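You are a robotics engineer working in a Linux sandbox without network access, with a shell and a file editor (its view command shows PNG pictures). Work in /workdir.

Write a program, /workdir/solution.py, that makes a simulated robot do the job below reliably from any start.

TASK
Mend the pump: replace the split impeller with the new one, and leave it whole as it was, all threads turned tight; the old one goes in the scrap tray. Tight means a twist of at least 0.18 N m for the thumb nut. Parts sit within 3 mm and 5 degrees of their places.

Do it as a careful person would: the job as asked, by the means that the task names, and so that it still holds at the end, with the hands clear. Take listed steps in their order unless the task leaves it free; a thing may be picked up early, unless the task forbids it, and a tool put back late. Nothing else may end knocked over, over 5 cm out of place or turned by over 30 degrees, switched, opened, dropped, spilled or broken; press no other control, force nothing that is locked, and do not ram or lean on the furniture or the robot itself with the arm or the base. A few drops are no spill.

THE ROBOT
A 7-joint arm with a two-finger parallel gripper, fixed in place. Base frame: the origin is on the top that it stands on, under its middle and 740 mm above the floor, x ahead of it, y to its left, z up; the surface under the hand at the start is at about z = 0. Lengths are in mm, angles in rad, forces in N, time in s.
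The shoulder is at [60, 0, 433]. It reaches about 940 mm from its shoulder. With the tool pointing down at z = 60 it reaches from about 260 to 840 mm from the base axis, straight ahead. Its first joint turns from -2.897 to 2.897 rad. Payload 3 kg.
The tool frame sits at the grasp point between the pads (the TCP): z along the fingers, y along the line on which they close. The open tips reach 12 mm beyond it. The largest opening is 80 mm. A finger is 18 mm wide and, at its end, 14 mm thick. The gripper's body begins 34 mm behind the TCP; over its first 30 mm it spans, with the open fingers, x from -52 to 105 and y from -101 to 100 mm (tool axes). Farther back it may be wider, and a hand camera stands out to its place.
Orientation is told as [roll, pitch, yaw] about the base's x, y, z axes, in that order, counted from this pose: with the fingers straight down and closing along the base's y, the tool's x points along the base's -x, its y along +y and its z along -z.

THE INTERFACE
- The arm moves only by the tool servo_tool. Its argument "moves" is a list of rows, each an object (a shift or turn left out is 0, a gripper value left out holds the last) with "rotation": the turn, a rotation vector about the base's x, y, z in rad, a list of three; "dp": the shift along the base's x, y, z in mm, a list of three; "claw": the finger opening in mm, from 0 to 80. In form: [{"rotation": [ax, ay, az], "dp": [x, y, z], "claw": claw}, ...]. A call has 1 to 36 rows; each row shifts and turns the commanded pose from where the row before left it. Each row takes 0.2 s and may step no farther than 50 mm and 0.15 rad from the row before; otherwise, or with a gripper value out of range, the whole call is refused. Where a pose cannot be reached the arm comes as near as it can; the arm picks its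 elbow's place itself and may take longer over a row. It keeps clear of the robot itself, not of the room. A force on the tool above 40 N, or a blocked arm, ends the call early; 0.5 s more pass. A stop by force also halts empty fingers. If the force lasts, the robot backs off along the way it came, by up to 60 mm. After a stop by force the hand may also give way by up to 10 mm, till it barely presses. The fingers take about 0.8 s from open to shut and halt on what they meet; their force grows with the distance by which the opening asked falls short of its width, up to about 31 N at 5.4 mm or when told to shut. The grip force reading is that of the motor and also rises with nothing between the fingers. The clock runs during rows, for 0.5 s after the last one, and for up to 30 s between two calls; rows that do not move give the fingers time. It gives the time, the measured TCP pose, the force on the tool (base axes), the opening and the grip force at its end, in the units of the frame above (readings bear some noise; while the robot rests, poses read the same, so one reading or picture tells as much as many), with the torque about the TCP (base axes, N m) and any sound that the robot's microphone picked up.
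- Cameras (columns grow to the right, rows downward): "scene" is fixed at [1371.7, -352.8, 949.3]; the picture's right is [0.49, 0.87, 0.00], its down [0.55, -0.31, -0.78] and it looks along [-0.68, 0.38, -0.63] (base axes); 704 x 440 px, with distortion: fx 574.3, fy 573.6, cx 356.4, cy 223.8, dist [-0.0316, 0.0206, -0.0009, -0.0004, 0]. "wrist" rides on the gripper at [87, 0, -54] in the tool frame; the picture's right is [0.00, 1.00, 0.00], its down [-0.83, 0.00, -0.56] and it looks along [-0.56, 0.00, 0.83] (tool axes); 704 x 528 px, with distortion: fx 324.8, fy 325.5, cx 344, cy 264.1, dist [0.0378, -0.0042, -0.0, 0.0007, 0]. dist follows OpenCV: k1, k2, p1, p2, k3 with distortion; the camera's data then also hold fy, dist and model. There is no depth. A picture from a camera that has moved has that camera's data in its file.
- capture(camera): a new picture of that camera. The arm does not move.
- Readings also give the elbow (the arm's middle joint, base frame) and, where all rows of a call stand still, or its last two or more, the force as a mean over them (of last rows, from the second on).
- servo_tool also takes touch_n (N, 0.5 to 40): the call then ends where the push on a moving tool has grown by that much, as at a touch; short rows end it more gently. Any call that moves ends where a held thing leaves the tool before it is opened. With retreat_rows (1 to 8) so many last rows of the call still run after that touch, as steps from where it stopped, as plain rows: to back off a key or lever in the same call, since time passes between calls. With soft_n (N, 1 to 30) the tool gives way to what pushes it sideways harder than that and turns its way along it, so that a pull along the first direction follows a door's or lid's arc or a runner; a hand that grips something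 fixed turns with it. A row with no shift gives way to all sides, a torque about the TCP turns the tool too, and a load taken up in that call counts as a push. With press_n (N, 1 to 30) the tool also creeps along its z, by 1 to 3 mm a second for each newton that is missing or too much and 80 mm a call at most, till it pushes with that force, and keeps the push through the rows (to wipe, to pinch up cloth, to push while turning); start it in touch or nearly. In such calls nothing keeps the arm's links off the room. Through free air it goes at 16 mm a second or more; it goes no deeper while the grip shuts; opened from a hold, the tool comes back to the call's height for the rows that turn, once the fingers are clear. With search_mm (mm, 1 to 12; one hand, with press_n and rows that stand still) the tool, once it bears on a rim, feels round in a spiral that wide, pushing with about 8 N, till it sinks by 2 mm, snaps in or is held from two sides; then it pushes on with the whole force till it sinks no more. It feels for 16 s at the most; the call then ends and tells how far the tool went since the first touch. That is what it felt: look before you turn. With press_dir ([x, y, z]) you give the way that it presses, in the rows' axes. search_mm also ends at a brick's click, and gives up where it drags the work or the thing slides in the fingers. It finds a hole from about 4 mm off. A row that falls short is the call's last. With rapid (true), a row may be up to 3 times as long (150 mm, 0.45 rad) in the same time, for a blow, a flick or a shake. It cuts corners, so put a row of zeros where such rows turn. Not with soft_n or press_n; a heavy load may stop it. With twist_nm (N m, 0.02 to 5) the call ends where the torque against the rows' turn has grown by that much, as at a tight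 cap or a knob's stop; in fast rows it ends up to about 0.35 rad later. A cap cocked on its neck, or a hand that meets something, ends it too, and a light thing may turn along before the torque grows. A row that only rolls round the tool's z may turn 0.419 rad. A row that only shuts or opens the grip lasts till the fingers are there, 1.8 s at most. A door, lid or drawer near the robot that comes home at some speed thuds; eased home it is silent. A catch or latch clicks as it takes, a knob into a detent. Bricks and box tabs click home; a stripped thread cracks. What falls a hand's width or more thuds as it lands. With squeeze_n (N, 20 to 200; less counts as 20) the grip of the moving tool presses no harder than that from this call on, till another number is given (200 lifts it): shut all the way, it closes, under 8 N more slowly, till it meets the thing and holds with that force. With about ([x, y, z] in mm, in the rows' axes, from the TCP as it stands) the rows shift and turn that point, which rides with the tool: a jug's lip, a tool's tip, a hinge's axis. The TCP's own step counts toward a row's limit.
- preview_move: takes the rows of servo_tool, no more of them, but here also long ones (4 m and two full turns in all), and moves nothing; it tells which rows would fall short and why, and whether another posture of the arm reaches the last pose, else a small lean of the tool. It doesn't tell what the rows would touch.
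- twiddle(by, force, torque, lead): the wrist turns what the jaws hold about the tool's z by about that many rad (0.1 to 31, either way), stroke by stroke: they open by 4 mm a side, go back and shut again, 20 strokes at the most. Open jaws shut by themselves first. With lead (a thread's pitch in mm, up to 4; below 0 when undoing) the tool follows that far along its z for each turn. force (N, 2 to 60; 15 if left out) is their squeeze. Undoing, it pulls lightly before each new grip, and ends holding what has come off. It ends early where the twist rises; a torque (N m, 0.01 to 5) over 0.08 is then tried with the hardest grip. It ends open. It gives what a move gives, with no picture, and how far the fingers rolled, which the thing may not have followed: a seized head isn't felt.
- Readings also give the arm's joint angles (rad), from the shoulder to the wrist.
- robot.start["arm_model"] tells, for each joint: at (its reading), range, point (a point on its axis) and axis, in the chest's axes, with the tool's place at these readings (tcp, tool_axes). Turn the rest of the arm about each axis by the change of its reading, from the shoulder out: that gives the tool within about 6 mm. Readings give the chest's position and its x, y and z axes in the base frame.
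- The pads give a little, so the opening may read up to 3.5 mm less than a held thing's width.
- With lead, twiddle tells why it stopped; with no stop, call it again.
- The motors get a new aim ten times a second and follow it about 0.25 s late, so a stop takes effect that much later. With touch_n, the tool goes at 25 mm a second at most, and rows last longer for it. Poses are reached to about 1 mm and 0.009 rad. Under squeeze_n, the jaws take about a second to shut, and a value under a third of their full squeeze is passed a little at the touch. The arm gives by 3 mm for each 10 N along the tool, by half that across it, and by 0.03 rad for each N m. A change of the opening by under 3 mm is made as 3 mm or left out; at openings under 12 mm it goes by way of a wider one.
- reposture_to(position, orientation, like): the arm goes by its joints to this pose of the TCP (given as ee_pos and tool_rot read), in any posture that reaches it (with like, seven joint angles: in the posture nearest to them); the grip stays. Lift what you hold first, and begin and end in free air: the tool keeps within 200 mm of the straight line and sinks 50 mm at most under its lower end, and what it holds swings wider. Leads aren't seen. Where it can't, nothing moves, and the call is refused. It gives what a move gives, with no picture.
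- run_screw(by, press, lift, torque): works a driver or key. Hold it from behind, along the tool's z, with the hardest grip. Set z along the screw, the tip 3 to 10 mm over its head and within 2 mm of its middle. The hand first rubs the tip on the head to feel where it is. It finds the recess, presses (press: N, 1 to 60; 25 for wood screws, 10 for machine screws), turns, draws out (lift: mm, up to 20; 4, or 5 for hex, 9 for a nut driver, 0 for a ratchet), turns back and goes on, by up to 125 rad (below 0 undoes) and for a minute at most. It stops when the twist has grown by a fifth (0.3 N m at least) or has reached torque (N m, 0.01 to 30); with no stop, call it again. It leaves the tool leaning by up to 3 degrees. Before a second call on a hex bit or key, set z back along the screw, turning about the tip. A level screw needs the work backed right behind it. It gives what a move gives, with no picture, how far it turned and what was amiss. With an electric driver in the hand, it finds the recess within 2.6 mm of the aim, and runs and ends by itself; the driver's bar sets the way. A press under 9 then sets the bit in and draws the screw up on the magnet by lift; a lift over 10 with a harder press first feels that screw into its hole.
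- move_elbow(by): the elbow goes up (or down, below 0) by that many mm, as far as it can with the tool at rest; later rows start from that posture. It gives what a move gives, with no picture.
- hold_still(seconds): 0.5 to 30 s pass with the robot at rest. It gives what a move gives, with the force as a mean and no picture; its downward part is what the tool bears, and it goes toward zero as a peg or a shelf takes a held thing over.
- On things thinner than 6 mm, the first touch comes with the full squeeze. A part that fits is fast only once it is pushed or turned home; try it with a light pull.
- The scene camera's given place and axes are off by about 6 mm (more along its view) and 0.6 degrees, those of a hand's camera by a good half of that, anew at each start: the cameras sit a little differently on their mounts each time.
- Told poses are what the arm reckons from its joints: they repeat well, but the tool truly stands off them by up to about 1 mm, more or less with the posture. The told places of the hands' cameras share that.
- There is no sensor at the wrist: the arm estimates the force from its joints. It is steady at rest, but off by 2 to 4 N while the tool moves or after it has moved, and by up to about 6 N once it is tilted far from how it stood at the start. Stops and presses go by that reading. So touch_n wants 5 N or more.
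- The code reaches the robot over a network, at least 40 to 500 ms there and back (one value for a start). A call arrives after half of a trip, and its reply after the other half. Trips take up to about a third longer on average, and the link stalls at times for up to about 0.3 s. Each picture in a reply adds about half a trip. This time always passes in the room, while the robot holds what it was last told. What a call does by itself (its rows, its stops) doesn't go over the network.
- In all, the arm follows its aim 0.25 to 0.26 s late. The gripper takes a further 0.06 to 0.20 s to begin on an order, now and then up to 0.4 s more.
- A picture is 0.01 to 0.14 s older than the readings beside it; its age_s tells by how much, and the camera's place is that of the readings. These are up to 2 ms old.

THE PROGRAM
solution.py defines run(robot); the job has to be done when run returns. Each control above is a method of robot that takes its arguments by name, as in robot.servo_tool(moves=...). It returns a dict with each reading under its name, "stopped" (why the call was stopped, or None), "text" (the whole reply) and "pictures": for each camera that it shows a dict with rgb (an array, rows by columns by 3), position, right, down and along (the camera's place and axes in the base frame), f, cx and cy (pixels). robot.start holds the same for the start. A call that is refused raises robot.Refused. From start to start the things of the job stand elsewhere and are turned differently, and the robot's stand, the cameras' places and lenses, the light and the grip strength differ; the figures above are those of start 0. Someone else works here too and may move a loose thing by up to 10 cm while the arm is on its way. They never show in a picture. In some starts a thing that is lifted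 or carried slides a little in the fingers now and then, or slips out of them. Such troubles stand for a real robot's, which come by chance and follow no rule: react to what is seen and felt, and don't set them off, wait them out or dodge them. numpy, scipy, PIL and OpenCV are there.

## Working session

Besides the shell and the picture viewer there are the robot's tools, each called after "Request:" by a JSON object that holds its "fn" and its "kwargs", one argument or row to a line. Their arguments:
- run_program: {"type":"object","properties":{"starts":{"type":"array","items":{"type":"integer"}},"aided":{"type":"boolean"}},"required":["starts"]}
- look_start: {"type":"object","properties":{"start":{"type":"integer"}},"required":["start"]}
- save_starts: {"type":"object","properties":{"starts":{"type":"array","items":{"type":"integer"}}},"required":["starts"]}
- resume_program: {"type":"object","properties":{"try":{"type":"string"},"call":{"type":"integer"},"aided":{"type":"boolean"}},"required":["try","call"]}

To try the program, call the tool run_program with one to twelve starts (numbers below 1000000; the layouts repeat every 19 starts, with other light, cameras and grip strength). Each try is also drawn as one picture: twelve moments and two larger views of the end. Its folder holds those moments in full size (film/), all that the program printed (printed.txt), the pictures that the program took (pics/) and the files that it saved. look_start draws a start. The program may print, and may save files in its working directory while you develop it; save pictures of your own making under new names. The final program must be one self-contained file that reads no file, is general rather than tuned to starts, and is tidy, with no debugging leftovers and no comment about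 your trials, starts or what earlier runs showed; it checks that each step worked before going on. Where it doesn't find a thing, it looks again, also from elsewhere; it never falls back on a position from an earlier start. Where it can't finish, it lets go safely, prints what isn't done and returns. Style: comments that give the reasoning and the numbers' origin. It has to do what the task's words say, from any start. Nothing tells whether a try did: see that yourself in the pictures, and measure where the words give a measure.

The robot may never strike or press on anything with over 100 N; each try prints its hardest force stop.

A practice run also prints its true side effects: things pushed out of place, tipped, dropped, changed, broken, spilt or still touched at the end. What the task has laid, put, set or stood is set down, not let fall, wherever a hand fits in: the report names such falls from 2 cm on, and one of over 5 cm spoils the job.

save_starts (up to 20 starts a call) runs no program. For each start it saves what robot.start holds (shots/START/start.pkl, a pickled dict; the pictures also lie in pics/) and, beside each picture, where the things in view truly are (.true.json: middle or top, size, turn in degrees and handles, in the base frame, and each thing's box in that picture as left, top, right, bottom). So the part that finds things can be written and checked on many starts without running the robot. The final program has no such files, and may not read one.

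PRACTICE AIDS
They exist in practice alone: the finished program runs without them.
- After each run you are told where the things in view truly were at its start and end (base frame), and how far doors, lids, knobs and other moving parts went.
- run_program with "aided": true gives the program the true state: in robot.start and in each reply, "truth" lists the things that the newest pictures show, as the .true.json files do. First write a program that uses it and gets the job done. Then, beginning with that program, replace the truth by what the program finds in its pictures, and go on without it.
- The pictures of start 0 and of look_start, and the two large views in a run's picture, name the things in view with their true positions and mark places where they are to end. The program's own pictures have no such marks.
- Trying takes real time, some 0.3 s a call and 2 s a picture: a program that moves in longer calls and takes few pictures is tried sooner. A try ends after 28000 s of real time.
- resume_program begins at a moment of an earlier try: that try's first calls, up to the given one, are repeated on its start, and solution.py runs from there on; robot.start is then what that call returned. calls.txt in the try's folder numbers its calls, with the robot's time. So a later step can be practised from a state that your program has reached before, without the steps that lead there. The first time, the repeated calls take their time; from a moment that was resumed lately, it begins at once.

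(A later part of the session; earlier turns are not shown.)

Request:
{"fn": "run_program", "kwargs": {
  "starts": [55,56,166,136,115,179,174,168,107,157,180,163],
  "aided": true
}}

```text
start 55: the program ran to its end; ended at 869 s after 297 calls; force stops 0; side effects: none; picture: runs/033_start55/film.png
truly, at the start (base frame, mm): new impeller middle [266.0, 586.0, 11.0], turned 76.0 degrees; pump chamber middle [155.0, 457.0, 83.0], turned 90.0 degrees; inlet cover middle [155.0, 450.0, 106.0], turned 90.0 degrees; thumb nut middle [127.0, 478.0, 118.0], turned 90.0 degrees; thumb nut middle [183.0, 422.0, 118.0], turned 90.0 degrees; scrap tray top [95.0, 700.0, 4.0], turned 90.0 degrees; green cotton reel middle [485.0, 270.0, 28.0], turned 87.0 degrees; purple cotton reel middle [405.0, 630.0, 28.0], turned 89.0 degrees
truly, at the end (base frame, mm): new impeller middle [87.0, 517.0, 17.0], turned 97.0 degrees; pump chamber middle [155.0, 457.0, 83.0], turned 90.0 degrees; inlet cover middle [155.0, 450.0, 107.0], turned 90.0 degrees; thumb nut middle [105.0, 440.0, 26.0], turned -75.0 degrees; thumb nut middle [183.0, 422.0, 118.0], turned 90.0 degrees; scrap tray top [95.0, 700.0, 4.0], turned 90.0 degrees; pump leaflet middle [-75.0, 547.0, 133.0], turned 91.0 degrees; scrap tray middle [95.0, 700.0, 15.0], turned 90.0 degrees; purple cotton reel middle [405.0, 630.0, 28.0], turned 89.0 degrees; green cotton reel middle [485.0, 270.0, 28.0], turned 87.0 degrees
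DROP thumb nut [222.4 659.9  33.5] yaw 180.0 tilt 179.1
DROP thumb nut [104.8 440.4   9.7] yaw -0.0 tilt 0.0
DROP new impeller [ 90.6 517.5   7.2] yaw 39.4 tilt 21.0
! choose_grasp there is no room to take the thumb nut
! choose_grasp there is no room to take the thumb nut
! choose_grasp there is no room to take the thumb nut
! choose_grasp there is no room to take the thumb nut
! choose_grasp there is no room to take the thumb nut
! choose_grasp there is no room to take the thumb nut
! choose_grasp there is no room to take the thumb nut
! choose_grasp there is no room to take the thumb nut
! choose_grasp there is no room to take the thumb nut
! choose_grasp there is no room to take the thumb nut
! choose_grasp there is no room to take the thumb nut
! choose_grasp there is no room to take the thumb nut
^^^^^^^^^^^^^^
  File "solution.py", line 1268, in reach
    before, (grasp, self.width) = part.pose, choose()
                                             ~~~~~~^^
  File "solution.py", line 1285, in <lambda>
    self.reach(part, lambda: self.choose_grasp(part, goals))
                             ~~~~~~~~~~~~~~~~~^^^^^^^^^^^^^
  File "solution.py", line 1634, in g
    try: r = f(self, *a, **k)
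             ~^^^^^^^^^^^^^^^
  File "solution.py", line 1208, in choose_grasp
    raise Trouble(f'there is no room to take the {part.name}')
<run_path>.Trouble: there is no room to take the thumb nut

start 56: the program ran to its end; ended at 793 s after 269 calls; force stops 0; side effects: none; picture: runs/033_start56/film.png
truly, at the start (base frame, mm): new impeller middle [642.0, 43.0, 11.0], turned 16.0 degrees; pump chamber middle [457.0, 145.0, 83.0], turned 0.0 degrees; inlet cover middle [450.0, 145.0, 106.0], turned 0.0 degrees; thumb nut middle [478.0, 173.0, 118.0], turned 0.0 degrees; thumb nut middle [422.0, 117.0, 118.0], turned 0.0 degrees; scrap tray top [610.0, 216.0, 4.0], turned -57.0 degrees; pump leaflet middle [536.0, 468.0, 133.0], turned 0.0 degrees
truly, at the end (base frame, mm): new impeller middle [552.0, 116.0, 11.0], turned 29.0 degrees; pump chamber middle [457.0, 145.0, 83.0], turned 0.0 degrees; inlet cover middle [450.0, 145.0, 107.0], turned 0.0 degrees; thumb nut middle [401.0, 140.0, 26.0], turned -73.0 degrees; thumb nut middle [422.0, 117.0, 118.0], turned 0.0 degrees; scrap tray top [610.0, 216.0, 4.0], turned -57.0 degrees; scrap tray middle [610.0, 216.0, 15.0], turned -57.0 degrees; pump leaflet middle [536.0, 468.0, 133.0], turned 0.0 degrees; purple cotton reel middle [630.0, -105.0, 28.0], turned -1.0 degrees; green cotton reel middle [270.0, -185.0, 28.0], turned -3.0 degrees
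DROP thumb nut [472.9 209.7   9. ] yaw 79.4 tilt 78.4
DROP thumb nut [401.4 139.4   9.7] yaw -150.7 tilt 0.0
DROP new impeller [551.5 115.2   0.6] yaw 29.2 tilt 0.0
! choose_grasp there is no room to take the thumb nut
! choose_grasp there is no room to take the thumb nut
! choose_grasp there is no room to take the thumb nut
! choose_grasp there is no room to take the thumb nut
! choose_grasp there is no room to take the thumb nut
! choose_grasp there is no room to take the thumb nut
! choose_grasp there is no room to take the thumb nut
! choose_grasp there is no room to take the thumb nut
! choose_grasp there is no room to take the thumb nut
! choose_grasp there is no room to take the thumb nut
! choose_grasp there is no room to take the thumb nut
! choose_grasp there is no room to take the thumb nut
^^^^^^^^^^^^^^
  File "solution.py", line 1268, in reach
    before, (grasp, self.width) = part.pose, choose()
                                             ~~~~~~^^
  File "solution.py", line 1285, in <lambda>
    self.reach(part, lambda: self.choose_grasp(part, goals))
                             ~~~~~~~~~~~~~~~~~^^^^^^^^^^^^^
  File "solution.py", line 1634, in g
    try: r = f(self, *a, **k)
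             ~^^^^^^^^^^^^^^^
  File "solution.py", line 1208, in choose_grasp
    raise Trouble(f'there is no room to take the {part.name}')
<run_path>.Trouble: there is no room to take the thumb nut

start 166: the program ran to its end; ended at 748 s after 192 calls; force stops 0; side effects: none; picture: runs/033_start166/film.png
truly, at the start (base frame, mm): new impeller middle [621.0, 107.0, 11.0], turned -60.0 degrees; pump chamber middle [507.0, 145.0, 83.0], turned 0.0 degrees; inlet cover middle [500.0, 145.0, 106.0], turned 0.0 degrees; thumb nut middle [528.0, 173.0, 118.0], turned 0.0 degrees; thumb nut middle [472.0, 117.0, 118.0], turned 0.0 degrees; split impeller middle [500.0, 145.0, 84.0], turned 0.0 degrees; scrap tray top [683.0, -16.0, 4.0], turned -178.0 degrees; pump leaflet middle [566.0, 320.0, 133.0], turned -1.0 degrees; scrap tray middle [683.0, -16.0, 15.0], turned -178.0 degrees
truly, at the end (base frame, mm): new impeller middle [621.0, 107.0, 11.0], turned -60.0 degrees; pump chamber middle [507.0, 145.0, 83.0], turned 0.0 degrees; inlet cover middle [500.0, 145.0, 107.0], turned 0.0 degrees; thumb nut middle [483.0, 213.0, 12.0], turned -161.0 degrees; thumb nut middle [472.0, 117.0, 118.0], turned 0.0 degrees; scrap tray top [683.0, -16.0, 4.0], turned -178.0 degrees; pump leaflet middle [566.0, 320.0, 133.0], turned -1.0 degrees; scrap tray middle [683.0, -16.0, 15.0], turned -178.0 degrees; purple cotton reel middle [680.0, -105.0, 28.0], turned -1.0 degrees
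DROP thumb nut [499.7 212.3   8.6] yaw 178.9 tilt 77.9
! choose_grasp there is no room to take the thumb nut
! choose_grasp there is no room to take the thumb nut
! choose_grasp there is no room to take the thumb nut
! choose_grasp there is no room to take the thumb nut
! choose_grasp there is no room to take the thumb nut
! choose_grasp there is no room to take the thumb nut
! choose_grasp there is no room to take the thumb nut
! choose_grasp there is no room to take the thumb nut
! choose_grasp there is no room to take the thumb nut
! choose_grasp there is no room to take the thumb nut
! choose_grasp there is no room to take the thumb nut
! choose_grasp there is no room to take the thumb nut
^^^^^^^^^^^^^^
  File "solution.py", line 1268, in reach
    before, (grasp, self.width) = part.pose, choose()
                                             ~~~~~~^^
  File "solution.py", line 1285, in <lambda>
    self.reach(part, lambda: self.choose_grasp(part, goals))
                             ~~~~~~~~~~~~~~~~~^^^^^^^^^^^^^
  File "solution.py", line 1634, in g
    try: r = f(self, *a, **k)
             ~^^^^^^^^^^^^^^^
  File "solution.py", line 1208, in choose_grasp
    raise Trouble(f'there is no room to take the {part.name}')
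<run_path>.Trouble: there is no room to take the thumb nut

start 136: the program ran to its end; ended at 981 s after 439 calls; force stops 0; side effects: none; picture: runs/033_start136/film.png
truly, at the start (base frame, mm): new impeller middle [82.0, 553.0, 11.0], turned -170.0 degrees; pump chamber middle [150.0, 496.0, 83.0], turned 45.0 degrees; inlet cover middle [145.0, 491.0, 106.0], turned 45.0 degrees; thumb nut middle [145.0, 531.0, 118.0], turned 45.0 degrees; thumb nut middle [145.0, 451.0, 118.0], turned 45.0 degrees; scrap tray top [221.0, 657.0, 4.0], turned 91.0 degrees; purple cotton reel middle [449.0, 442.0, 28.0], turned 44.0 degrees; green cotton reel middle [251.0, 131.0, 28.0], turned 42.0 degrees
truly, at the end (base frame, mm): new impeller middle [220.0, 368.0, 11.0], turned -60.0 degrees; pump chamber middle [150.0, 496.0, 83.0], turned 45.0 degrees; inlet cover middle [145.0, 491.0, 107.0], turned 45.0 degrees; thumb nut middle [295.0, 445.0, 16.0], turned -14.0 degrees; thumb nut middle [145.0, 451.0, 118.0], turned 45.0 degrees; scrap tray top [221.0, 657.0, 4.0], turned 91.0 degrees; purple cotton reel middle [449.0, 442.0, 28.0], turned 44.0 degrees; scrap tray middle [221.0, 657.0, 15.0], turned 91.0 degrees; green cotton reel middle [251.0, 131.0, 28.0], turned 42.0 degrees
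DROP thumb nut [235.7 400.7   9. ] yaw -61.3 tilt 77.1
DROP thumb nut [ 79.4 389.3   9.3] yaw -103.2 tilt 77.8
DROP new impeller [ 94.8 509.5  10.6] yaw -80.0 tilt 0.0
DROP thumb nut [244.5 468.3  32.8] yaw 180.0 tilt 179.5
! carry the arm did not get where it was sent (stopped in row 20: the held thing le
righted

start 115: the program ran to its end; ended at 1033 s after 333 calls; force stops 0; side effects: none; picture: runs/033_start115/film.png
truly, at the start (base frame, mm): new impeller middle [161.0, 731.0, 11.0], turned 164.0 degrees; pump chamber middle [195.0, 593.0, 83.0], turned -90.0 degrees; inlet cover middle [195.0, 600.0, 106.0], turned -90.0 degrees; thumb nut middle [223.0, 572.0, 118.0], turned -90.0 degrees; thumb nut middle [166.0, 628.0, 118.0], turned -90.0 degrees; scrap tray top [216.0, 437.0, 4.0], turned 94.0 degrees; scrap tray middle [216.0, 437.0, 15.0], turned 94.0 degrees
truly, at the end (base frame, mm): new impeller middle [222.0, 531.0, 21.0], turned 28.0 degrees; pump chamber middle [195.0, 593.0, 83.0], turned -90.0 degrees; inlet cover middle [195.0, 600.0, 107.0], turned -90.0 degrees; thumb nut middle [275.0, 615.0, 16.0], turned -34.0 degrees; thumb nut middle [166.0, 628.0, 118.0], turned -90.0 degrees; split impeller middle [195.0, 600.0, 84.0], turned -90.0 degrees; scrap tray top [216.0, 436.0, 4.0], turned 94.0 degrees; scrap tray middle [216.0, 436.0, 15.0], turned 94.0 degrees; pump leaflet middle [432.0, 709.0, 133.0], turned -84.0 degrees; purple cotton reel middle [-55.0, 420.0, 28.0], turned -91.0 degrees
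DROP thumb nut [109.3 720.8  32.2] yaw 180.0 tilt 179.3
DROP thumb nut [120.5 504.3  -0.2] yaw 0.0 tilt 0.0
DROP new impeller [222.1 531.   10.2] yaw -32.1 tilt 0.0
DROP thumb nut [275.7 615.3  -0.5] yaw 0.0 tilt 0.0
! choose_grasp there is no room to take the new impeller
! choose_grasp there is no room to take the new impeller
! choose_grasp there is no room to take the new impeller
! choose_grasp there is no room to take the new impeller
! choose_grasp there is no room to take the new impeller
! choose_grasp there is no room to take the new impeller
! choose_grasp there is no room to take the new impeller
! choose_grasp there is no room to take the new impeller
! choose_grasp there is no room to take the new impeller
! choose_grasp there is no room to take the new impeller
! choose_grasp there is no room to take the new impeller
! choose_grasp there is no room to take the new impeller
^^^^^^^^^^^
  File "solution.py", line 1268, in reach
    before, (grasp, self.width) = part.pose, choose()
                                             ~~~~~~^^
  File "solution.py", line 1285, in <lambda>
    self.reach(part, lambda: self.choose_grasp(part, goals))
                             ~~~~~~~~~~~~~~~~~^^^^^^^^^^^^^
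  File "solution.py", line 1634, in g
    try: r = f(self, *a, **k)
             ~^^^^^^^^^^^^^^^
  File "solution.py", line 1208, in choose_grasp
    raise Trouble(f'there is no room to take the {part.name}')
<run_path>.Trouble: there is no room to take the new impeller

start 179: the program ran to its end; ended at 612 s after 201 calls; force stops 0; side effects: none; picture: runs/033_start179/film.png
truly, at the start (base frame, mm): new impeller middle [482.0, 300.0, 11.0], turned 132.0 degrees; pump chamber middle [507.0, 195.0, 83.0], turned 0.0 degrees; inlet cover middle [500.0, 195.0, 106.0], turned 0.0 degrees; thumb nut middle [528.0, 223.0, 118.0], turned 0.0 degrees; thumb nut middle [472.0, 167.0, 118.0], turned 0.0 degrees; scrap tray top [683.0, 250.0, 4.0], turned -99.0 degrees; pump leaflet middle [429.0, 446.0, 133.0], turned 2.0 degrees
truly, at the end (base frame, mm): new impeller middle [482.0, 300.0, 11.0], turned 132.0 degrees; pump chamber middle [507.0, 195.0, 83.0], turned 0.0 degrees; inlet cover middle [500.0, 195.0, 107.0], turned 0.0 degrees; thumb nut middle [663.0, -35.0, 13.0], turned -137.0 degrees; thumb nut middle [472.0, 167.0, 118.0], turned 0.0 degrees; scrap tray top [683.0, 250.0, 4.0], turned -99.0 degrees; purple cotton reel middle [684.0, -59.0, 28.0], turned -3.0 degrees; scrap tray middle [683.0, 250.0, 15.0], turned -99.0 degrees; green cotton reel middle [320.0, -135.0, 28.0], turned -3.0 degrees
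DROP thumb nut [674.2 -46.7  12.3] yaw -138.9 tilt 89.6
! choose_grasp there is no room to take the thumb nut
! choose_grasp there is no room to take the thumb nut
! choose_grasp there is no room to take the thumb nut
! choose_grasp there is no room to take the thumb nut
! choose_grasp there is no room to take the thumb nut
! choose_grasp there is no room to take the thumb nut
! choose_grasp there is no room to take the thumb nut
! choose_grasp there is no room to take the thumb nut
! choose_grasp there is no room to take the thumb nut
! choose_grasp there is no room to take the thumb nut
! choose_grasp there is no room to take the thumb nut
! choose_grasp there is no room to take the thumb nut
^^^^^^^^^^^^^^
  File "solution.py", line 1268, in reach
    before, (grasp, self.width) = part.pose, choose()
                                             ~~~~~~^^
  File "solution.py", line 1285, in <lambda>
    self.reach(part, lambda: self.choose_grasp(part, goals))
                             ~~~~~~~~~~~~~~~~~^^^^^^^^^^^^^
  File "solution.py", line 1634, in g
    try: r = f(self, *a, **k)
             ~^^^^^^^^^^^^^^^
  File "solution.py", line 1208, in choose_grasp
    raise Trouble(f'there is no room to take the {part.name}')
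<run_path>.Trouble: there is no room to take the thumb nut

start 174: the program ran to its end; ended at 310 s after 106 calls; force stops 0; side effects: drain nut0 is still touched; picture: runs/033_start174/film.png
truly, at the start (base frame, mm): new impeller middle [83.0, 553.0, 11.0], turned -170.0 degrees; pump chamber middle [150.0, 496.0, 83.0], turned 45.0 degrees; inlet cover middle [145.0, 491.0, 106.0], turned 45.0 degrees; thumb nut middle [145.0, 531.0, 118.0], turned 45.0 degrees; thumb nut middle [145.0, 451.0, 118.0], turned 45.0 degrees; scrap tray top [221.0, 657.0, 4.0], turned 91.0 degrees; purple cotton reel middle [449.0, 442.0, 28.0], turned 44.0 degrees; green cotton reel middle [251.0, 131.0, 28.0], turned 42.0 degrees
truly, at the end (base frame, mm): new impeller middle [83.0, 553.0, 11.0], turned -170.0 degrees; pump chamber middle [150.0, 496.0, 83.0], turned 45.0 degrees; inlet cover middle [145.0, 491.0, 107.0], turned 45.0 degrees; thumb nut middle [133.0, 734.0, 172.0], turned 130.0 degrees; thumb nut middle [145.0, 451.0, 118.0], turned 45.0 degrees; scrap tray top [221.0, 657.0, 4.0], turned 91.0 degrees; pump leaflet middle [-8.0, 741.0, 133.0], turned 53.0 degrees; scrap tray middle [221.0, 657.0, 15.0], turned 91.0 degrees
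DROP thumb nut [134.3 735.1  31.9] yaw -180.0 tilt 179.3
! park there is no room to put the thumb nut down
! park there is no room to put the thumb nut down
! park there is no room to put the thumb nut down
! park there is no room to put the thumb nut down
! park there is no room to put the thumb nut down
! park there is no room to put the thumb nut down
! park there is no room to put the thumb nut down
! park there is no room to put the thumb nut down
! park there is no room to put the thumb nut down
! park there is no room to put the thumb nut down
! park there is no room to put the thumb nut down
! park there is no room to put the thumb nut down
(hold, part)
    ~~~~~~~~~~~^^^^^^^^^^^^
  File "solution.py", line 1567, in persist
    return step(part)
  File "solution.py", line 1709, in hold
    if job.held is part: job.park(part)
                         ~~~~~~~~^^^^^^
  File "solution.py", line 1634, in g
    try: r = f(self, *a, **k)
             ~^^^^^^^^^^^^^^^
  File "solution.py", line 1335, in park
    goal = self.choose_place(part, self.free_spots())
  File "solution.py", line 1234, in choose_place
    raise Trouble(f'there is no room to put the {part.name} down')
<run_path>.Trouble: there is no room to put the thumb nut down

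start 168: the program ran to its end; ended at 823 s after 332 calls; force stops 0; side effects: none; picture: runs/033_start168/film.png
truly, at the start (base frame, mm): new impeller middle [655.0, 200.0, 11.0], turned -121.0 degrees; pump chamber middle [557.0, 95.0, 83.0], turned 0.0 degrees; inlet cover middle [550.0, 95.0, 106.0], turned 0.0 degrees; thumb nut middle [578.0, 123.0, 118.0], turned 0.0 degrees; thumb nut middle [522.0, 66.0, 118.0], turned 0.0 degrees; scrap tray top [800.0, 155.0, 4.0], turned 0.0 degrees; green cotton reel middle [370.0, -235.0, 28.0], turned -3.0 degrees; purple cotton reel middle [730.0, -155.0, 28.0], turned -1.0 degrees
truly, at the end (base frame, mm): new impeller middle [550.0, -46.0, 11.0], turned -20.0 degrees; pump chamber middle [557.0, 95.0, 83.0], turned 0.0 degrees; inlet cover middle [550.0, 95.0, 107.0], turned 0.0 degrees; thumb nut middle [385.0, 95.0, 16.0], turned 89.0 degrees; thumb nut middle [522.0, 66.0, 118.0], turned 0.0 degrees; scrap tray top [800.0, 155.0, 4.0], turned 0.0 degrees; green cotton reel middle [370.0, -235.0, 28.0], turned -3.0 degrees; pump leaflet middle [621.0, 400.0, 133.0], turned -2.0 degrees
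DROP thumb nut [546.2 -19.2  32.2] yaw 180.0 tilt 179.6
! reach the fingers did not get round the thumb nut
DROP thumb nut [548.  -44.9  -0.4] yaw -140.0 tilt 0.0
DROP new impeller [565.1 172.1   0.1] yaw -3.2 tilt 0.0
DROP thumb nut [571.8 234.9  32.6] yaw 180.0 tilt 179.3
righted

start 107: the program ran to its end; ended at 1098 s after 310 calls; force stops 0; side effects: none; picture: runs/033_start107/film.png
truly, at the start (base frame, mm): new impeller middle [516.0, 199.0, 11.0], turned -76.0 degrees; pump chamber middle [457.0, 95.0, 83.0], turned 0.0 degrees; inlet cover middle [450.0, 95.0, 106.0], turned 0.0 degrees; thumb nut middle [478.0, 123.0, 118.0], turned 0.0 degrees; thumb nut middle [422.0, 67.0, 118.0], turned 0.0 degrees; split impeller middle [450.0, 95.0, 84.0], turned 0.0 degrees; scrap tray top [700.0, 155.0, 4.0], turned 0.0 degrees; purple cotton reel middle [630.0, -155.0, 28.0], turned -1.0 degrees; green cotton reel middle [270.0, -235.0, 28.0], turned -3.0 degrees; scrap tray middle [700.0, 155.0, 15.0], turned 0.0 degrees; pump leaflet middle [373.0, 379.0, 133.0], turned 9.0 degrees
truly, at the end (base frame, mm): new impeller middle [385.0, 59.0, 21.0], turned -89.0 degrees; pump chamber middle [457.0, 95.0, 83.0], turned 0.0 degrees; inlet cover middle [450.0, 95.0, 107.0], turned 0.0 degrees; thumb nut middle [495.0, 176.0, 16.0], turned 175.0 degrees; thumb nut middle [422.0, 67.0, 118.0], turned 0.0 degrees; split impeller middle [450.0, 95.0, 84.0], turned 0.0 degrees; scrap tray top [700.0, 155.0, 4.0], turned 0.0 degrees; pump leaflet middle [373.0, 379.0, 133.0], turned 9.0 degrees; green cotton reel middle [270.0, -235.0, 28.0], turned -3.0 degrees; purple cotton reel middle [630.0, -155.0, 28.0], turned -1.0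 degrees; scrap tray middle [700.0, 155.0, 15.0], turned 0.0 degrees
DROP thumb nut [510.3  60.    9.2] yaw -90.0 tilt 0.0
DROP thumb nut [479.2 161.3  -0.7] yaw -7.4 tilt 0.0
DROP new impeller [384.8  59.3   9.8] yaw 31.3 tilt 0.0
DROP thumb nut [493.7 176.6  -1. ] yaw 0.0 tilt 0.0
! choose_grasp there is no room to take the new impeller
! choose_grasp there is no room to take the new impeller
! choose_grasp there is no room to take the new impeller
! choose_grasp there is no room to take the new impeller
! choose_grasp there is no room to take the new impeller
! choose_grasp there is no room to take the new impeller
! choose_grasp there is no room to take the new impeller
! choose_grasp there is no room to take the new impeller
! choose_grasp there is no room to take the new impeller
! choose_grasp there is no room to take the new impeller
! choose_grasp there is no room to take the new impeller
! choose_grasp there is no room to take the new impeller
^^^^^^^^^^^
  File "solution.py", line 1268, in reach
    before, (grasp, self.width) = part.pose, choose()
                                             ~~~~~~^^
  File "solution.py", line 1285, in <lambda>
    self.reach(part, lambda: self.choose_grasp(part, goals))
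                             ~~~~~~~~~~~~~~~~~^^^^^^^^^^^^^
  File "solution.py", line 1634, in g
    try: r = f(self, *a, **k)
             ~^^^^^^^^^^^^^^^
  File "solution.py", line 1208, in choose_grasp
    raise Trouble(f'there is no room to take the {part.name}')
<run_path>.Trouble: there is no room to take the new impeller

start 157: the program ran to its end; ended at 1067 s after 329 calls; force stops 0; side effects: none; picture: runs/033_start157/film.png
truly, at the start (base frame, mm): new impeller middle [456.0, 304.0, 11.0], turned -102.0 degrees; pump chamber middle [362.0, 426.0, 83.0], turned 45.0 degrees; inlet cover middle [357.0, 421.0, 106.0], turned 45.0 degrees; thumb nut middle [357.0, 461.0, 118.0], turned 45.0 degrees; thumb nut middle [357.0, 381.0, 118.0], turned 45.0 degrees; scrap tray top [619.0, 549.0, 4.0], turned -124.0 degrees; green cotton reel middle [463.0, 60.0, 28.0], turned 42.0 degrees
truly, at the end (base frame, mm): new impeller middle [282.0, 467.0, 11.0], turned -75.0 degrees; pump chamber middle [362.0, 426.0, 83.0], turned 45.0 degrees; inlet cover middle [357.0, 421.0, 107.0], turned 45.0 degrees; thumb nut middle [303.0, 134.0, 16.0], turned -21.0 degrees; thumb nut middle [357.0, 381.0, 118.0], turned 45.0 degrees; scrap tray top [619.0, 549.0, 4.0], turned -124.0 degrees; pump leaflet middle [139.0, 503.0, 133.0], turned 57.0 degrees; scrap tray middle [619.0, 549.0, 15.0], turned -124.0 degrees; purple cotton reel middle [661.0, 371.0, 28.0], turned 44.0 degrees
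DROP thumb nut [290.2 357.1  -0.2] yaw -58.8 tilt 0.0
DROP thumb nut [255.1 357.4   9.3] yaw 178.1 tilt 79.2
DROP new impeller [281.5 466.5   0.1] yaw 45.0 tilt 0.0
DROP thumb nut [300.6 135.2  33.1] yaw -180.0 tilt 179.7
! choose_grasp there is no room to take the new impeller
! choose_grasp there is no room to take the new impeller
! choose_grasp there is no room to take the new impeller
! choose_grasp there is no room to take the new impeller
! choose_grasp there is no room to take the new impeller
! choose_grasp there is no room to take the new impeller
! choose_grasp there is no room to take the new impeller
! choose_grasp there is no room to take the new impeller
! choose_grasp there is no room to take the new impeller
! choose_grasp there is no room to take the new impeller
! choose_grasp there is no room to take the new impeller
! choose_grasp there is no room to take the new impeller
^^^^^^^^^^^
  File "solution.py", line 1268, in reach
    before, (grasp, self.width) = part.pose, choose()
                                             ~~~~~~^^
  File "solution.py", line 1285, in <lambda>
    self.reach(part, lambda: self.choose_grasp(part, goals))
                             ~~~~~~~~~~~~~~~~~^^^^^^^^^^^^^
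  File "solution.py", line 1634, in g
    try: r = f(self, *a, **k)
             ~^^^^^^^^^^^^^^^
  File "solution.py", line 1208, in choose_grasp
    raise Trouble(f'there is no room to take the {part.name}')
<run_path>.Trouble: there is no room to take the new impeller

start 180: the program ran to its end; ended at 743 s after 192 calls; force stops 0; side effects: none; picture: runs/033_start180/film.png
truly, at the start (base frame, mm): new impeller middle [426.0, 78.0, 11.0], turned 46.0 degrees; pump chamber middle [457.0, 195.0, 83.0], turned 0.0 degrees; inlet cover middle [450.0, 195.0, 106.0], turned 0.0 degrees; thumb nut middle [478.0, 223.0, 118.0], turned 0.0 degrees; thumb nut middle [422.0, 167.0, 118.0], turned 0.0 degrees; split impeller middle [450.0, 195.0, 84.0], turned 0.0 degrees; scrap tray top [598.0, 120.0, 4.0], turned 91.0 degrees; pump leaflet middle [419.0, 457.0, 133.0], turned -10.0 degrees; scrap tray middle [598.0, 120.0, 15.0], turned 91.0 degrees
truly, at the end (base frame, mm): new impeller middle [426.0, 78.0, 11.0], turned 46.0 degrees; pump chamber middle [457.0, 195.0, 83.0], turned 0.0 degrees; inlet cover middle [450.0, 195.0, 107.0], turned 0.0 degrees; thumb nut middle [492.0, 330.0, 20.0], turned 101.0 degrees; thumb nut middle [422.0, 167.0, 118.0], turned 0.0 degrees; scrap tray top [598.0, 120.0, 4.0], turned 91.0 degrees; pump leaflet middle [419.0, 457.0, 133.0], turned -10.0 degrees; scrap tray middle [598.0, 120.0, 15.0], turned 91.0 degrees; purple cotton reel middle [630.0, -55.0, 28.0], turned -1.0 degrees
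DROP thumb nut [489.9 323.3  34.5] yaw -109.4 tilt 153.2
! choose_grasp there is no room to take the thumb nut
! choose_grasp there is no room to take the thumb nut
! choose_grasp there is no room to take the thumb nut
! choose_grasp there is no room to take the thumb nut
! choose_grasp there is no room to take the thumb nut
! choose_grasp there is no room to take the thumb nut
! choose_grasp there is no room to take the thumb nut
! choose_grasp there is no room to take the thumb nut
! choose_grasp there is no room to take the thumb nut
! choose_grasp there is no room to take the thumb nut
! choose_grasp there is no room to take the thumb nut
! choose_grasp there is no room to take the thumb nut
^^^^^^^^^^^^^^
  File "solution.py", line 1268, in reach
    before, (grasp, self.width) = part.pose, choose()
                                             ~~~~~~^^
  File "solution.py", line 1285, in <lambda>
    self.reach(part, lambda: self.choose_grasp(part, goals))
                             ~~~~~~~~~~~~~~~~~^^^^^^^^^^^^^
  File "solution.py", line 1634, in g
    try: r = f(self, *a, **k)
             ~^^^^^^^^^^^^^^^
  File "solution.py", line 1208, in choose_grasp
    raise Trouble(f'there is no room to take the {part.name}')
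<run_path>.Trouble: there is no room to take the thumb nut

start 163: the program ran to its end; ended at 798 s after 303 calls; force stops 0; side effects: none; picture: runs/033_start163/film.png
truly, at the start (base frame, mm): new impeller middle [571.0, 55.0, 11.0], turned 77.0 degrees; pump chamber middle [457.0, 145.0, 83.0], turned 0.0 degrees; inlet cover middle [450.0, 145.0, 106.0], turned 0.0 degrees; thumb nut middle [478.0, 173.0, 118.0], turned 0.0 degrees; thumb nut middle [422.0, 117.0, 118.0], turned 0.0 degrees; split impeller middle [450.0, 145.0, 84.0], turned 0.0 degrees; scrap tray top [614.0, 205.0, 4.0], turned -59.0 degrees; scrap tray middle [614.0, 205.0, 15.0], turned -59.0 degrees; purple cotton reel middle [630.0, -105.0, 28.0], turned -1.0 degrees; pump leaflet middle [446.0, 460.0, 133.0], turned 1.0 degrees
truly, at the end (base frame, mm): new impeller middle [450.0, 4.0, 11.0], turned 80.0 degrees; thumb nut middle [694.0, -25.0, 13.0], turned -130.0 degrees; scrap tray top [614.0, 205.0, 4.0], turned -59.0 degrees; purple cotton reel middle [630.0, -105.0, 28.0], turned -1.0 degrees; scrap tray middle [614.0, 205.0, 15.0], turned -59.0 degrees
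DROP thumb nut [414.1 259.2  -0.7] yaw 0.0 tilt 0.0
DROP thumb nut [409.2  70.7  -0.4] yaw 0.0 tilt 0.0
DROP new impeller [466.5  49.6  -0.1] yaw 18.0 tilt 0.0
DROP thumb nut [706.7 -35.7  13.1] yaw -43.2 tilt 92.1
! choose_grasp there is no room to take the thumb nut
! choose_grasp there is no room to take the thumb nut
! choose_grasp there is no room to take the thumb nut
! choose_grasp there is no room to take the thumb nut
! choose_grasp there is no room to take the thumb nut
! choose_grasp there is no room to take the thumb nut
! choose_grasp there is no room to take the thumb nut
! choose_grasp there is no room to take the thumb nut
! choose_grasp there is no room to take the thumb nut
! choose_grasp there is no room to take the thumb nut
! choose_grasp there is no room to take the thumb nut
! choose_grasp there is no room to take the thumb nut
^^^^^^^^^^^^^^
  File "solution.py", line 1268, in reach
    before, (grasp, self.width) = part.pose, choose()
                                             ~~~~~~^^
  File "solution.py", line 1285, in <lambda>
    self.reach(part, lambda: self.choose_grasp(part, goals))
                             ~~~~~~~~~~~~~~~~~^^^^^^^^^^^^^
  File "solution.py", line 1634, in g
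    try: r = f(self, *a, **k)
             ~^^^^^^^^^^^^^^^
  File "solution.py", line 1208, in choose_grasp
    raise Trouble(f'there is no room to take the {part.name}')
<run_path>.Trouble: there is no room to take the thumb nut
```

```bash
cd /workdir; for s in 55 56 166 115 179 107 157 180 163 174; do echo == $s; f=runs/033_start$s/log.txt; n=$(grep -n "TROUBLE there is no room" $f | head -1 | cut -d: -f1); head -$n $f | tac | awk '/preview/{print;next} /TROUBLE/{next} {exit}' | cut -c1-110 | sed 's/^ *//; s/short by.*//' | sort | uniq -c | sort -rn | head -4; head -$n $f | grep LOOK | tail -1 | cut -c1-30; done
```

```text
== 55
  LOOK 42 (call 185) T: inlet 
== 56
  LOOK 35 (call 157) T: inlet 
== 166
  LOOK 18 (call 80) T: inlet c
== 115
  LOOK 52 (call 221) T: inlet 
== 179
  LOOK 22 (call 89) T: thumb n
== 107
  LOOK 44 (call 198) T: inlet 
== 157
  LOOK 52 (call 217) T: thumb 
== 180
  LOOK 18 (call 80) T: inlet c
== 163
      LOOK 48 (call 191) T: ne
== 174
    LOOK 20 (call 90) T: thumb
```

```bash
cd /workdir; ls; wc -l src/*.py; cat build.sh
```

```text
build.sh
dev
pics
runs
shots
solution.py
src
src_v1
src_v2
src_v3
start0
  201 src/10_geometry.py
   88 src/20_parts.py
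  314 src/30_vision.py
  177 src/40_arm.py
  364 src/50_bench.py
  467 src/60_job.py
  118 src/90_dev.py
 1729 total
#!/bin/sh
cd /workdir
if [ "$1" = final ]; then cat src/[1-8]*.py > solution.py; else cat src/*.py > solution.py; fi
python3 -m py_compile solution.py && wc -l solution.py; rm -rf __pycache__; date
```

```bash
cd /workdir; cat src/10_geometry.py src/20_parts.py
```

```text
from collections import namedtuple
from itertools import islice

import cv2
import numpy as np
from scipy import ndimage
from scipy.spatial.transform import Rotation

# --------------------------------------------------------------------------
# Poses are 4 x 4 matrices; lengths are in mm and angles in rad.
# --------------------------------------------------------------------------

DEG = np.pi / 180
FINGERS_DOWN = np.diag([-1.0, 1.0, -1.0, 1.0])  # the tool at roll = pitch = yaw = 0


def pose(position=(0, 0, 0), turn=(0, 0, 0)):
    """The pose with this origin and this rotation vector."""
    T = np.eye(4)
    T[:3, :3] = cv2.Rodrigues(np.array(turn, float))[0]
    T[:3, 3] = position
    return T


def upright(x=0.0, y=0.0, z=0.0, yaw=0.0):
    return pose((x, y, z), (0, 0, yaw))


def inverse(T):
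    return np.linalg.inv(T)


def apply(T, points):
    return np.asarray(points, float) @ T[:3, :3].T + T[:3, 3]


def turn_of(T):
    return Rotation.from_matrix(T[:3, :3]).as_rotvec()


def yaw_of(T):
    return np.arctan2(T[1, 0], T[0, 0])


def tilt_of(T):
    return np.arccos(np.clip(T[2, 2], -1, 1))


def lean_of(tool):
    """How far the fingers point away from straight down."""
    return tilt_of(tool @ FINGERS_DOWN)


def levelled(T):
    return upright(*T[:3, 3], yaw_of(T))


def wrap(angle, period=2 * np.pi):
    return (angle + period / 2) % period - period / 2


def shifted(T, shift):
    """T moved along the base's axes."""
    return pose(shift) @ T


def raised(T, by):
    return shifted(T, (0, 0, by))


def gap(A, B):
    """The distance between two poses' origins on the table's plane."""
    return np.hypot(*(A[:2, 3] - B[:2, 3]))


# --------------------------------------------------------------------------
# Shapes: every part is a few cylinders and boxes, plus lines on its faces.
# --------------------------------------------------------------------------

def circle(radius, z, x=0.0, y=0.0):
    """Points about 1.5 mm apart on a level circle, and their tangents."""
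    a = np.linspace(0, 2 * np.pi, int(np.clip(4.1 * radius, 12, 100)), endpoint=False)
    c, s = np.cos(a), np.sin(a)
    return np.c_[x + radius * c, y + radius * s, z + 0 * a], np.c_[-s, c, 0 * a]


def line(a, b):
    """Points about 1.5 mm apart on a line (40 at most), and their tangents."""
    a, b = np.array(a, float), np.array(b, float)
    length = np.linalg.norm(b - a)
    n = int(np.clip(length / 1.53, 1, 40))
    t = (np.arange(n) + 0.5) / n
    return a + np.outer(t, b - a), np.tile((b - a) / length, (n, 1))


def outline(corners, z):
    """The sides of a level polygon."""
    return [line((*a, z), (*b, z)) for a, b in zip(corners, corners[1:] + corners[:1])]


class Solid:
    """A box or a cylinder round its own z. `edges` names those that show in pictures:
    t(op), b(ottom), s(ides)."""

    def __init__(self, round_, frame, half, edges, colour):
        self.round, self.frame, self.half = round_, frame, np.array(half, float)
        self.edges, self.colour, self.back = edges, colour, inverse(frame)

    def curves(self, eye):
        """Its edges as seen from `eye`: (points, tangents) in the part's frame."""
        a, b, h = self.half
        ends = [z for key, z in (('t', h), ('b', -h)) if key in self.edges]
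        if self.round:
            found = [circle(a, z) for z in ends]
            x, y, _ = apply(self.back, eye)
            spread = np.arccos(min(1.0, a / max(np.hypot(x, y), 1e-6)))
            posts = [(a * np.cos(t), a * np.sin(t)) for t in np.arctan2(y, x) + np.array([-spread, spread])]
        else:
            posts = [(a, b), (-a, b), (-a, -b), (a, -b)]
            found = [side for z in ends for side in outline(posts, z)]
        if 's' in self.edges:
            found += [line((*post, -h), (*post, h)) for post in posts]
        return [(apply(self.frame, P), D @ self.frame[:3, :3].T) for P, D in found]

    def corners(self):
        """Points whose hull is the solid."""
        a = np.arange(16) * np.pi / 8
        ring = np.c_[np.cos(a), np.sin(a)] if self.round else [(1, 1), (-1, 1), (-1, -1), (1, -1)]
        return apply(self.frame, np.array([(x, y, z) for x, y in ring for z in (-1, 1)]) * self.half)

    def hides(self, eye, points):
        """Which points lie behind or inside it. It is shrunk a little, so as not to hide its own edges."""
        o, d = apply(self.back, eye), (points - eye) @ self.back[:3, :3].T + 1e-9
        half = self.half - 0.15
        t1, t2 = (-half - o) / d, (half - o) / d
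        enter, leave = np.minimum(t1, t2), np.maximum(t1, t2)
        if self.round:
            a, b = (d[:, :2] ** 2).sum(1), d[:, :2] @ o[:2]
            root = np.sqrt(np.maximum(b * b - a * (o[:2] @ o[:2] - half[0] ** 2), 0))
            enter[:, 0], leave[:, 0] = (-b - root) / a, (-b + root) / a
        return np.maximum(enter.max(1), 0) < np.minimum(leave.min(1), 1)

    def distance(self, points):
        """Signed distance of points in the part's frame from its surface."""
        q = np.abs(points @ self.back[:3, :3].T + self.back[:3, 3])
        if self.round:
            q[..., 0], q[..., 1] = np.hypot(q[..., 0], q[..., 1]), -1e6
        q -= self.half
        return np.linalg.norm(np.maximum(q, 0), axis=-1) + np.minimum(q.max(-1), 0)

    def skin(self, step):
        """Points about `step` apart on its surface, its edges included."""
        grid = np.stack(np.meshgrid(*[np.linspace(-1, 1, int(np.ceil(2 * h / step)) + 1) for h in self.half]), -1)
        P = grid.reshape(-1, 3)
        P = P[np.abs(P).max(1) > 0.999]
        if self.round:  # draw each square of the grid in to a circle
            P[:, :2] *= (np.abs(P[:, :2]).max(1) / np.maximum(np.hypot(P[:, 0], P[:, 1]), 1e-9))[:, None]
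        return apply(self.frame, P * self.half)


def cylinder(radius, z0, z1, at=np.eye(4), edges='tbs', colour=None):
    return Solid(True, at @ upright(z=(z0 + z1) / 2), (radius, radius, (z1 - z0) / 2), edges, colour)


def box(low, high, at=np.eye(4), edges='tbs', colour=None):
    low, high = np.array(low, float), np.array(high, float)
    return Solid(False, at @ pose((low + high) / 2), (high - low) / 2, edges, colour)


class Shape:
    def __init__(self, solids, marks=()):
        self.solids, self.marks = list(solids), list(marks)

    def at(self, T):
        return Shape([Solid(s.round, T @ s.frame, s.half, s.edges, s.colour) for s in self.solids],
                     [(apply(T, P), D @ T[:3, :3].T) for P, D in self.marks])

    def __add__(self, other):
        return Shape(self.solids + other.solids, self.marks + other.marks)

    def curves(self, eye):
        found = self.marks + [c for s in self.solids if s.edges for c in s.curves(eye)]
        return np.vstack([P for P, _ in found]), np.vstack([D for _, D in found])

    def corners(self):
        return np.vstack([s.corners() for s in self.solids])

    def hides(self, eye, points):
        hidden = np.zeros(len(points), bool)
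        for s in self.solids:
            hidden |= s.hides(eye, points)
        return hidden

    def distance(self, points):
        return np.min([s.distance(points) for s in self.solids], axis=0)

    def skin(self, step):
        return np.vstack([s.skin(step) for s in self.solids])


NOTHING = Shape([])


# --------------------------------------------------------------------------
# The things of the job. Sizes were measured on the parts in the hand camera.
# Each stands on z = 0 of its own frame; the pump's x points out of its outlet.
# --------------------------------------------------------------------------

# Colours are told against the table's, so that the light's colour and strength drop out:
# log(red / green), log(blue / green), log brightness; then how far hue and brightness stray in shade.
WOOD = (0.0, 0.0, 0.0, 0.11, 0.85)
RED = (0.8, 0.2, -0.7, 0.3, 1.2)
BLUE = (-0.41, 0.45, -0.65, 0.17, 0.9)
PALE = (-0.14, 0.27, -0.2, 0.11, 0.9)
GREY = (-0.18, 0.31, -0.45, 0.14, 0.85)
DARK = (-0.19, 0.34, -0.9, 0.12, 0.6)
CREAM = (-0.12, 0.17, -0.15, 0.08, 0.95)
BROWN = (0.078, -0.02, -0.95, 0.07, 1.1)  # only its redness tells it from wood in shade

STUDS = [upright(yaw=a) @ upright(40) for a in (45 * DEG, 225 * DEG)]
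STUD_TIP = 114.5
PITCH = 1.0  # of the studs' right-hand thread
LEAD = PITCH / (2 * np.pi)  # a nut's travel for each rad
THREAD = 6.0  # a nut comes free of the thread so far above its seat


def ears(height, colour):
    """The two bored ears by which the chamber and the cover sit on the studs."""
    return Shape([cylinder(9, 0, height, stud, colour=colour) for stud in STUDS]
                 + [box((-14, -4, 0), (-8.5, 4, height), stud, edges='') for stud in STUDS],
                 [circle(4.5, height, *stud[:2, 3]) for stud in STUDS])


def impeller(colour):
    return Shape([cylinder(18, 0, 3.1, edges='tb', colour=colour), cylinder(7, 1, 21.3, edges='s', colour=colour),
                  cylinder(6.3, 20, 22, edges='t')]
                 + [box((5, -1, 3.1), (18, 1, 13.4), upright(yaw=k * 60 * DEG)) for k in range(6)])


ARROW = [(44.9, -9.3), (63.2, -9.3), (63.2, -15.2), (76.5, -6.1), (63.2, 3.0), (63.2, -2.9), (44.9, -2.9)]
MOTOR = Shape(
    [box((-80, -55, 0), (80, 55, 9), edges='t', colour=BLUE),
     box((-37, -31, 8), (37, 31, 25), edges=''), box((-36, -25, 8), (34, 25, 63), edges=''),
     cylinder(32, 63, 70, edges='t'), cylinder(12.7, 70, 73, edges=''), cylinder(3, 73, 86.4, edges='t')]
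    + [solid for stud in STUDS for solid in (cylinder(9, 63, 70.6, stud, edges='t'),
                                             cylinder(2.95, 70, 113, stud, edges='s'),
                                             cylinder(2, 110, STUD_TIP, stud, edges='t'))],
    [circle(3.35, 11.7, x, y) for x in (-70, 70) for y in (-45, 45)]  # the plate's screws
    + [circle(22.2, 70.5), circle(24.6, 70.5)] + outline(ARROW, 9.1))  # the sealing ring, the arrow

OUTLET = pose((0, 0, 13.3), (0, 90 * DEG, 0))
CHAMBER = ears(26, GREY) + Shape(
    [cylinder(26, 0, 26, colour=GREY), cylinder(9.1, 20, 44.6, OUTLET, edges='s', colour=GREY),
     cylinder(9.7, 44.6, 49.4, OUTLET)], [circle(11.9, 26)])
COVER = ears(6, CREAM) + Shape(
    [cylinder(26, 0, 6, colour=CREAM), cylinder(13.1, 2, 17, edges='s', colour=CREAM),
     cylinder(13.85, 17, 19, edges='t'), cylinder(12.7, 17, 21, edges='t')], [circle(10, 21)])
NUT = Shape([cylinder(8.6, 0, 3.5, edges='tb'), cylinder(6.95, 1, 22, edges='s', colour=RED),
             cylinder(13.1, 21.2, 31.8, colour=RED)])
WHOLE_PUMP = (MOTOR + CHAMBER.at(upright(z=70)) + COVER.at(upright(z=96))
              + NUT.at(STUDS[0] @ upright(z=102)) + NUT.at(STUDS[1] @ upright(z=102)))

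TRAY = Shape([box((-60, -45, 0), (60, 45, 4), edges='', colour=DARK)]
             + [box(low, high, upright(yaw=a), edges='', colour=DARK) for a in (0, np.pi)
                for low, high in (((-58, 45, 0), (58, 49.5, 29.5)), ((60, -43, 0), (64.5, 43, 29.5)))],
             [line(*apply(upright(yaw=a), ends)) for a in (0, np.pi)  # the rim, without its round corners
              for ends in ([(-52, 50, 30), (52, 50, 30)], [(65, -37, 30), (65, 37, 30)])])
TRAY_FLOOR = 4.0

# The leaflet is an A3 card that leans back on a foot; its frame is at the middle of its lower edge.
LEAFLET_CARD = pose((0, 0, 1.5), (62 * DEG, 0, 0))
LEAFLET = Shape([box((-210, 0, -3), (210, 299, 0), LEAFLET_CARD, edges='t', colour=PALE),
                 box((-210, 5, 0), (210, 193, 3), edges='')])

# The robot's own plate overhangs the table; on it stand a post and the arm, which keeps clear of itself.
STAND = Shape([box((-215, -135, 0), (155, 225, 105)), cylinder(35, 105, 700, upright(-160, 165))])
ARM_FOOT = Shape([cylinder(95, 105, 520, upright(50))])


def fingers(opening, spare=0.0):
    """The two fingers in the tool's frame, `spare` larger than they are."""
    y = opening / 2
    return Shape([box(np.subtract(low, spare), np.add(high, spare), upright(yaw=a), edges='') for a in (0, np.pi)
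                  for low, high in (((-9.5, y + 1, -11), (9.5, y + 15, 12)), ((-11, y + 4, -40), (11, y + 31, -11)))])


# The rest of the hand, in the tool's frame: body, flange, camera, and the box opposite the camera.
PALM = Shape([box((-32, -102, -104), (32, 102, -35)), box((-44, -95, -150), (44, 95, -104)),
              box((30, -22, -88), (118, 22, -38)), box((-53, -20, -80), (-30, 20, -38))])
```

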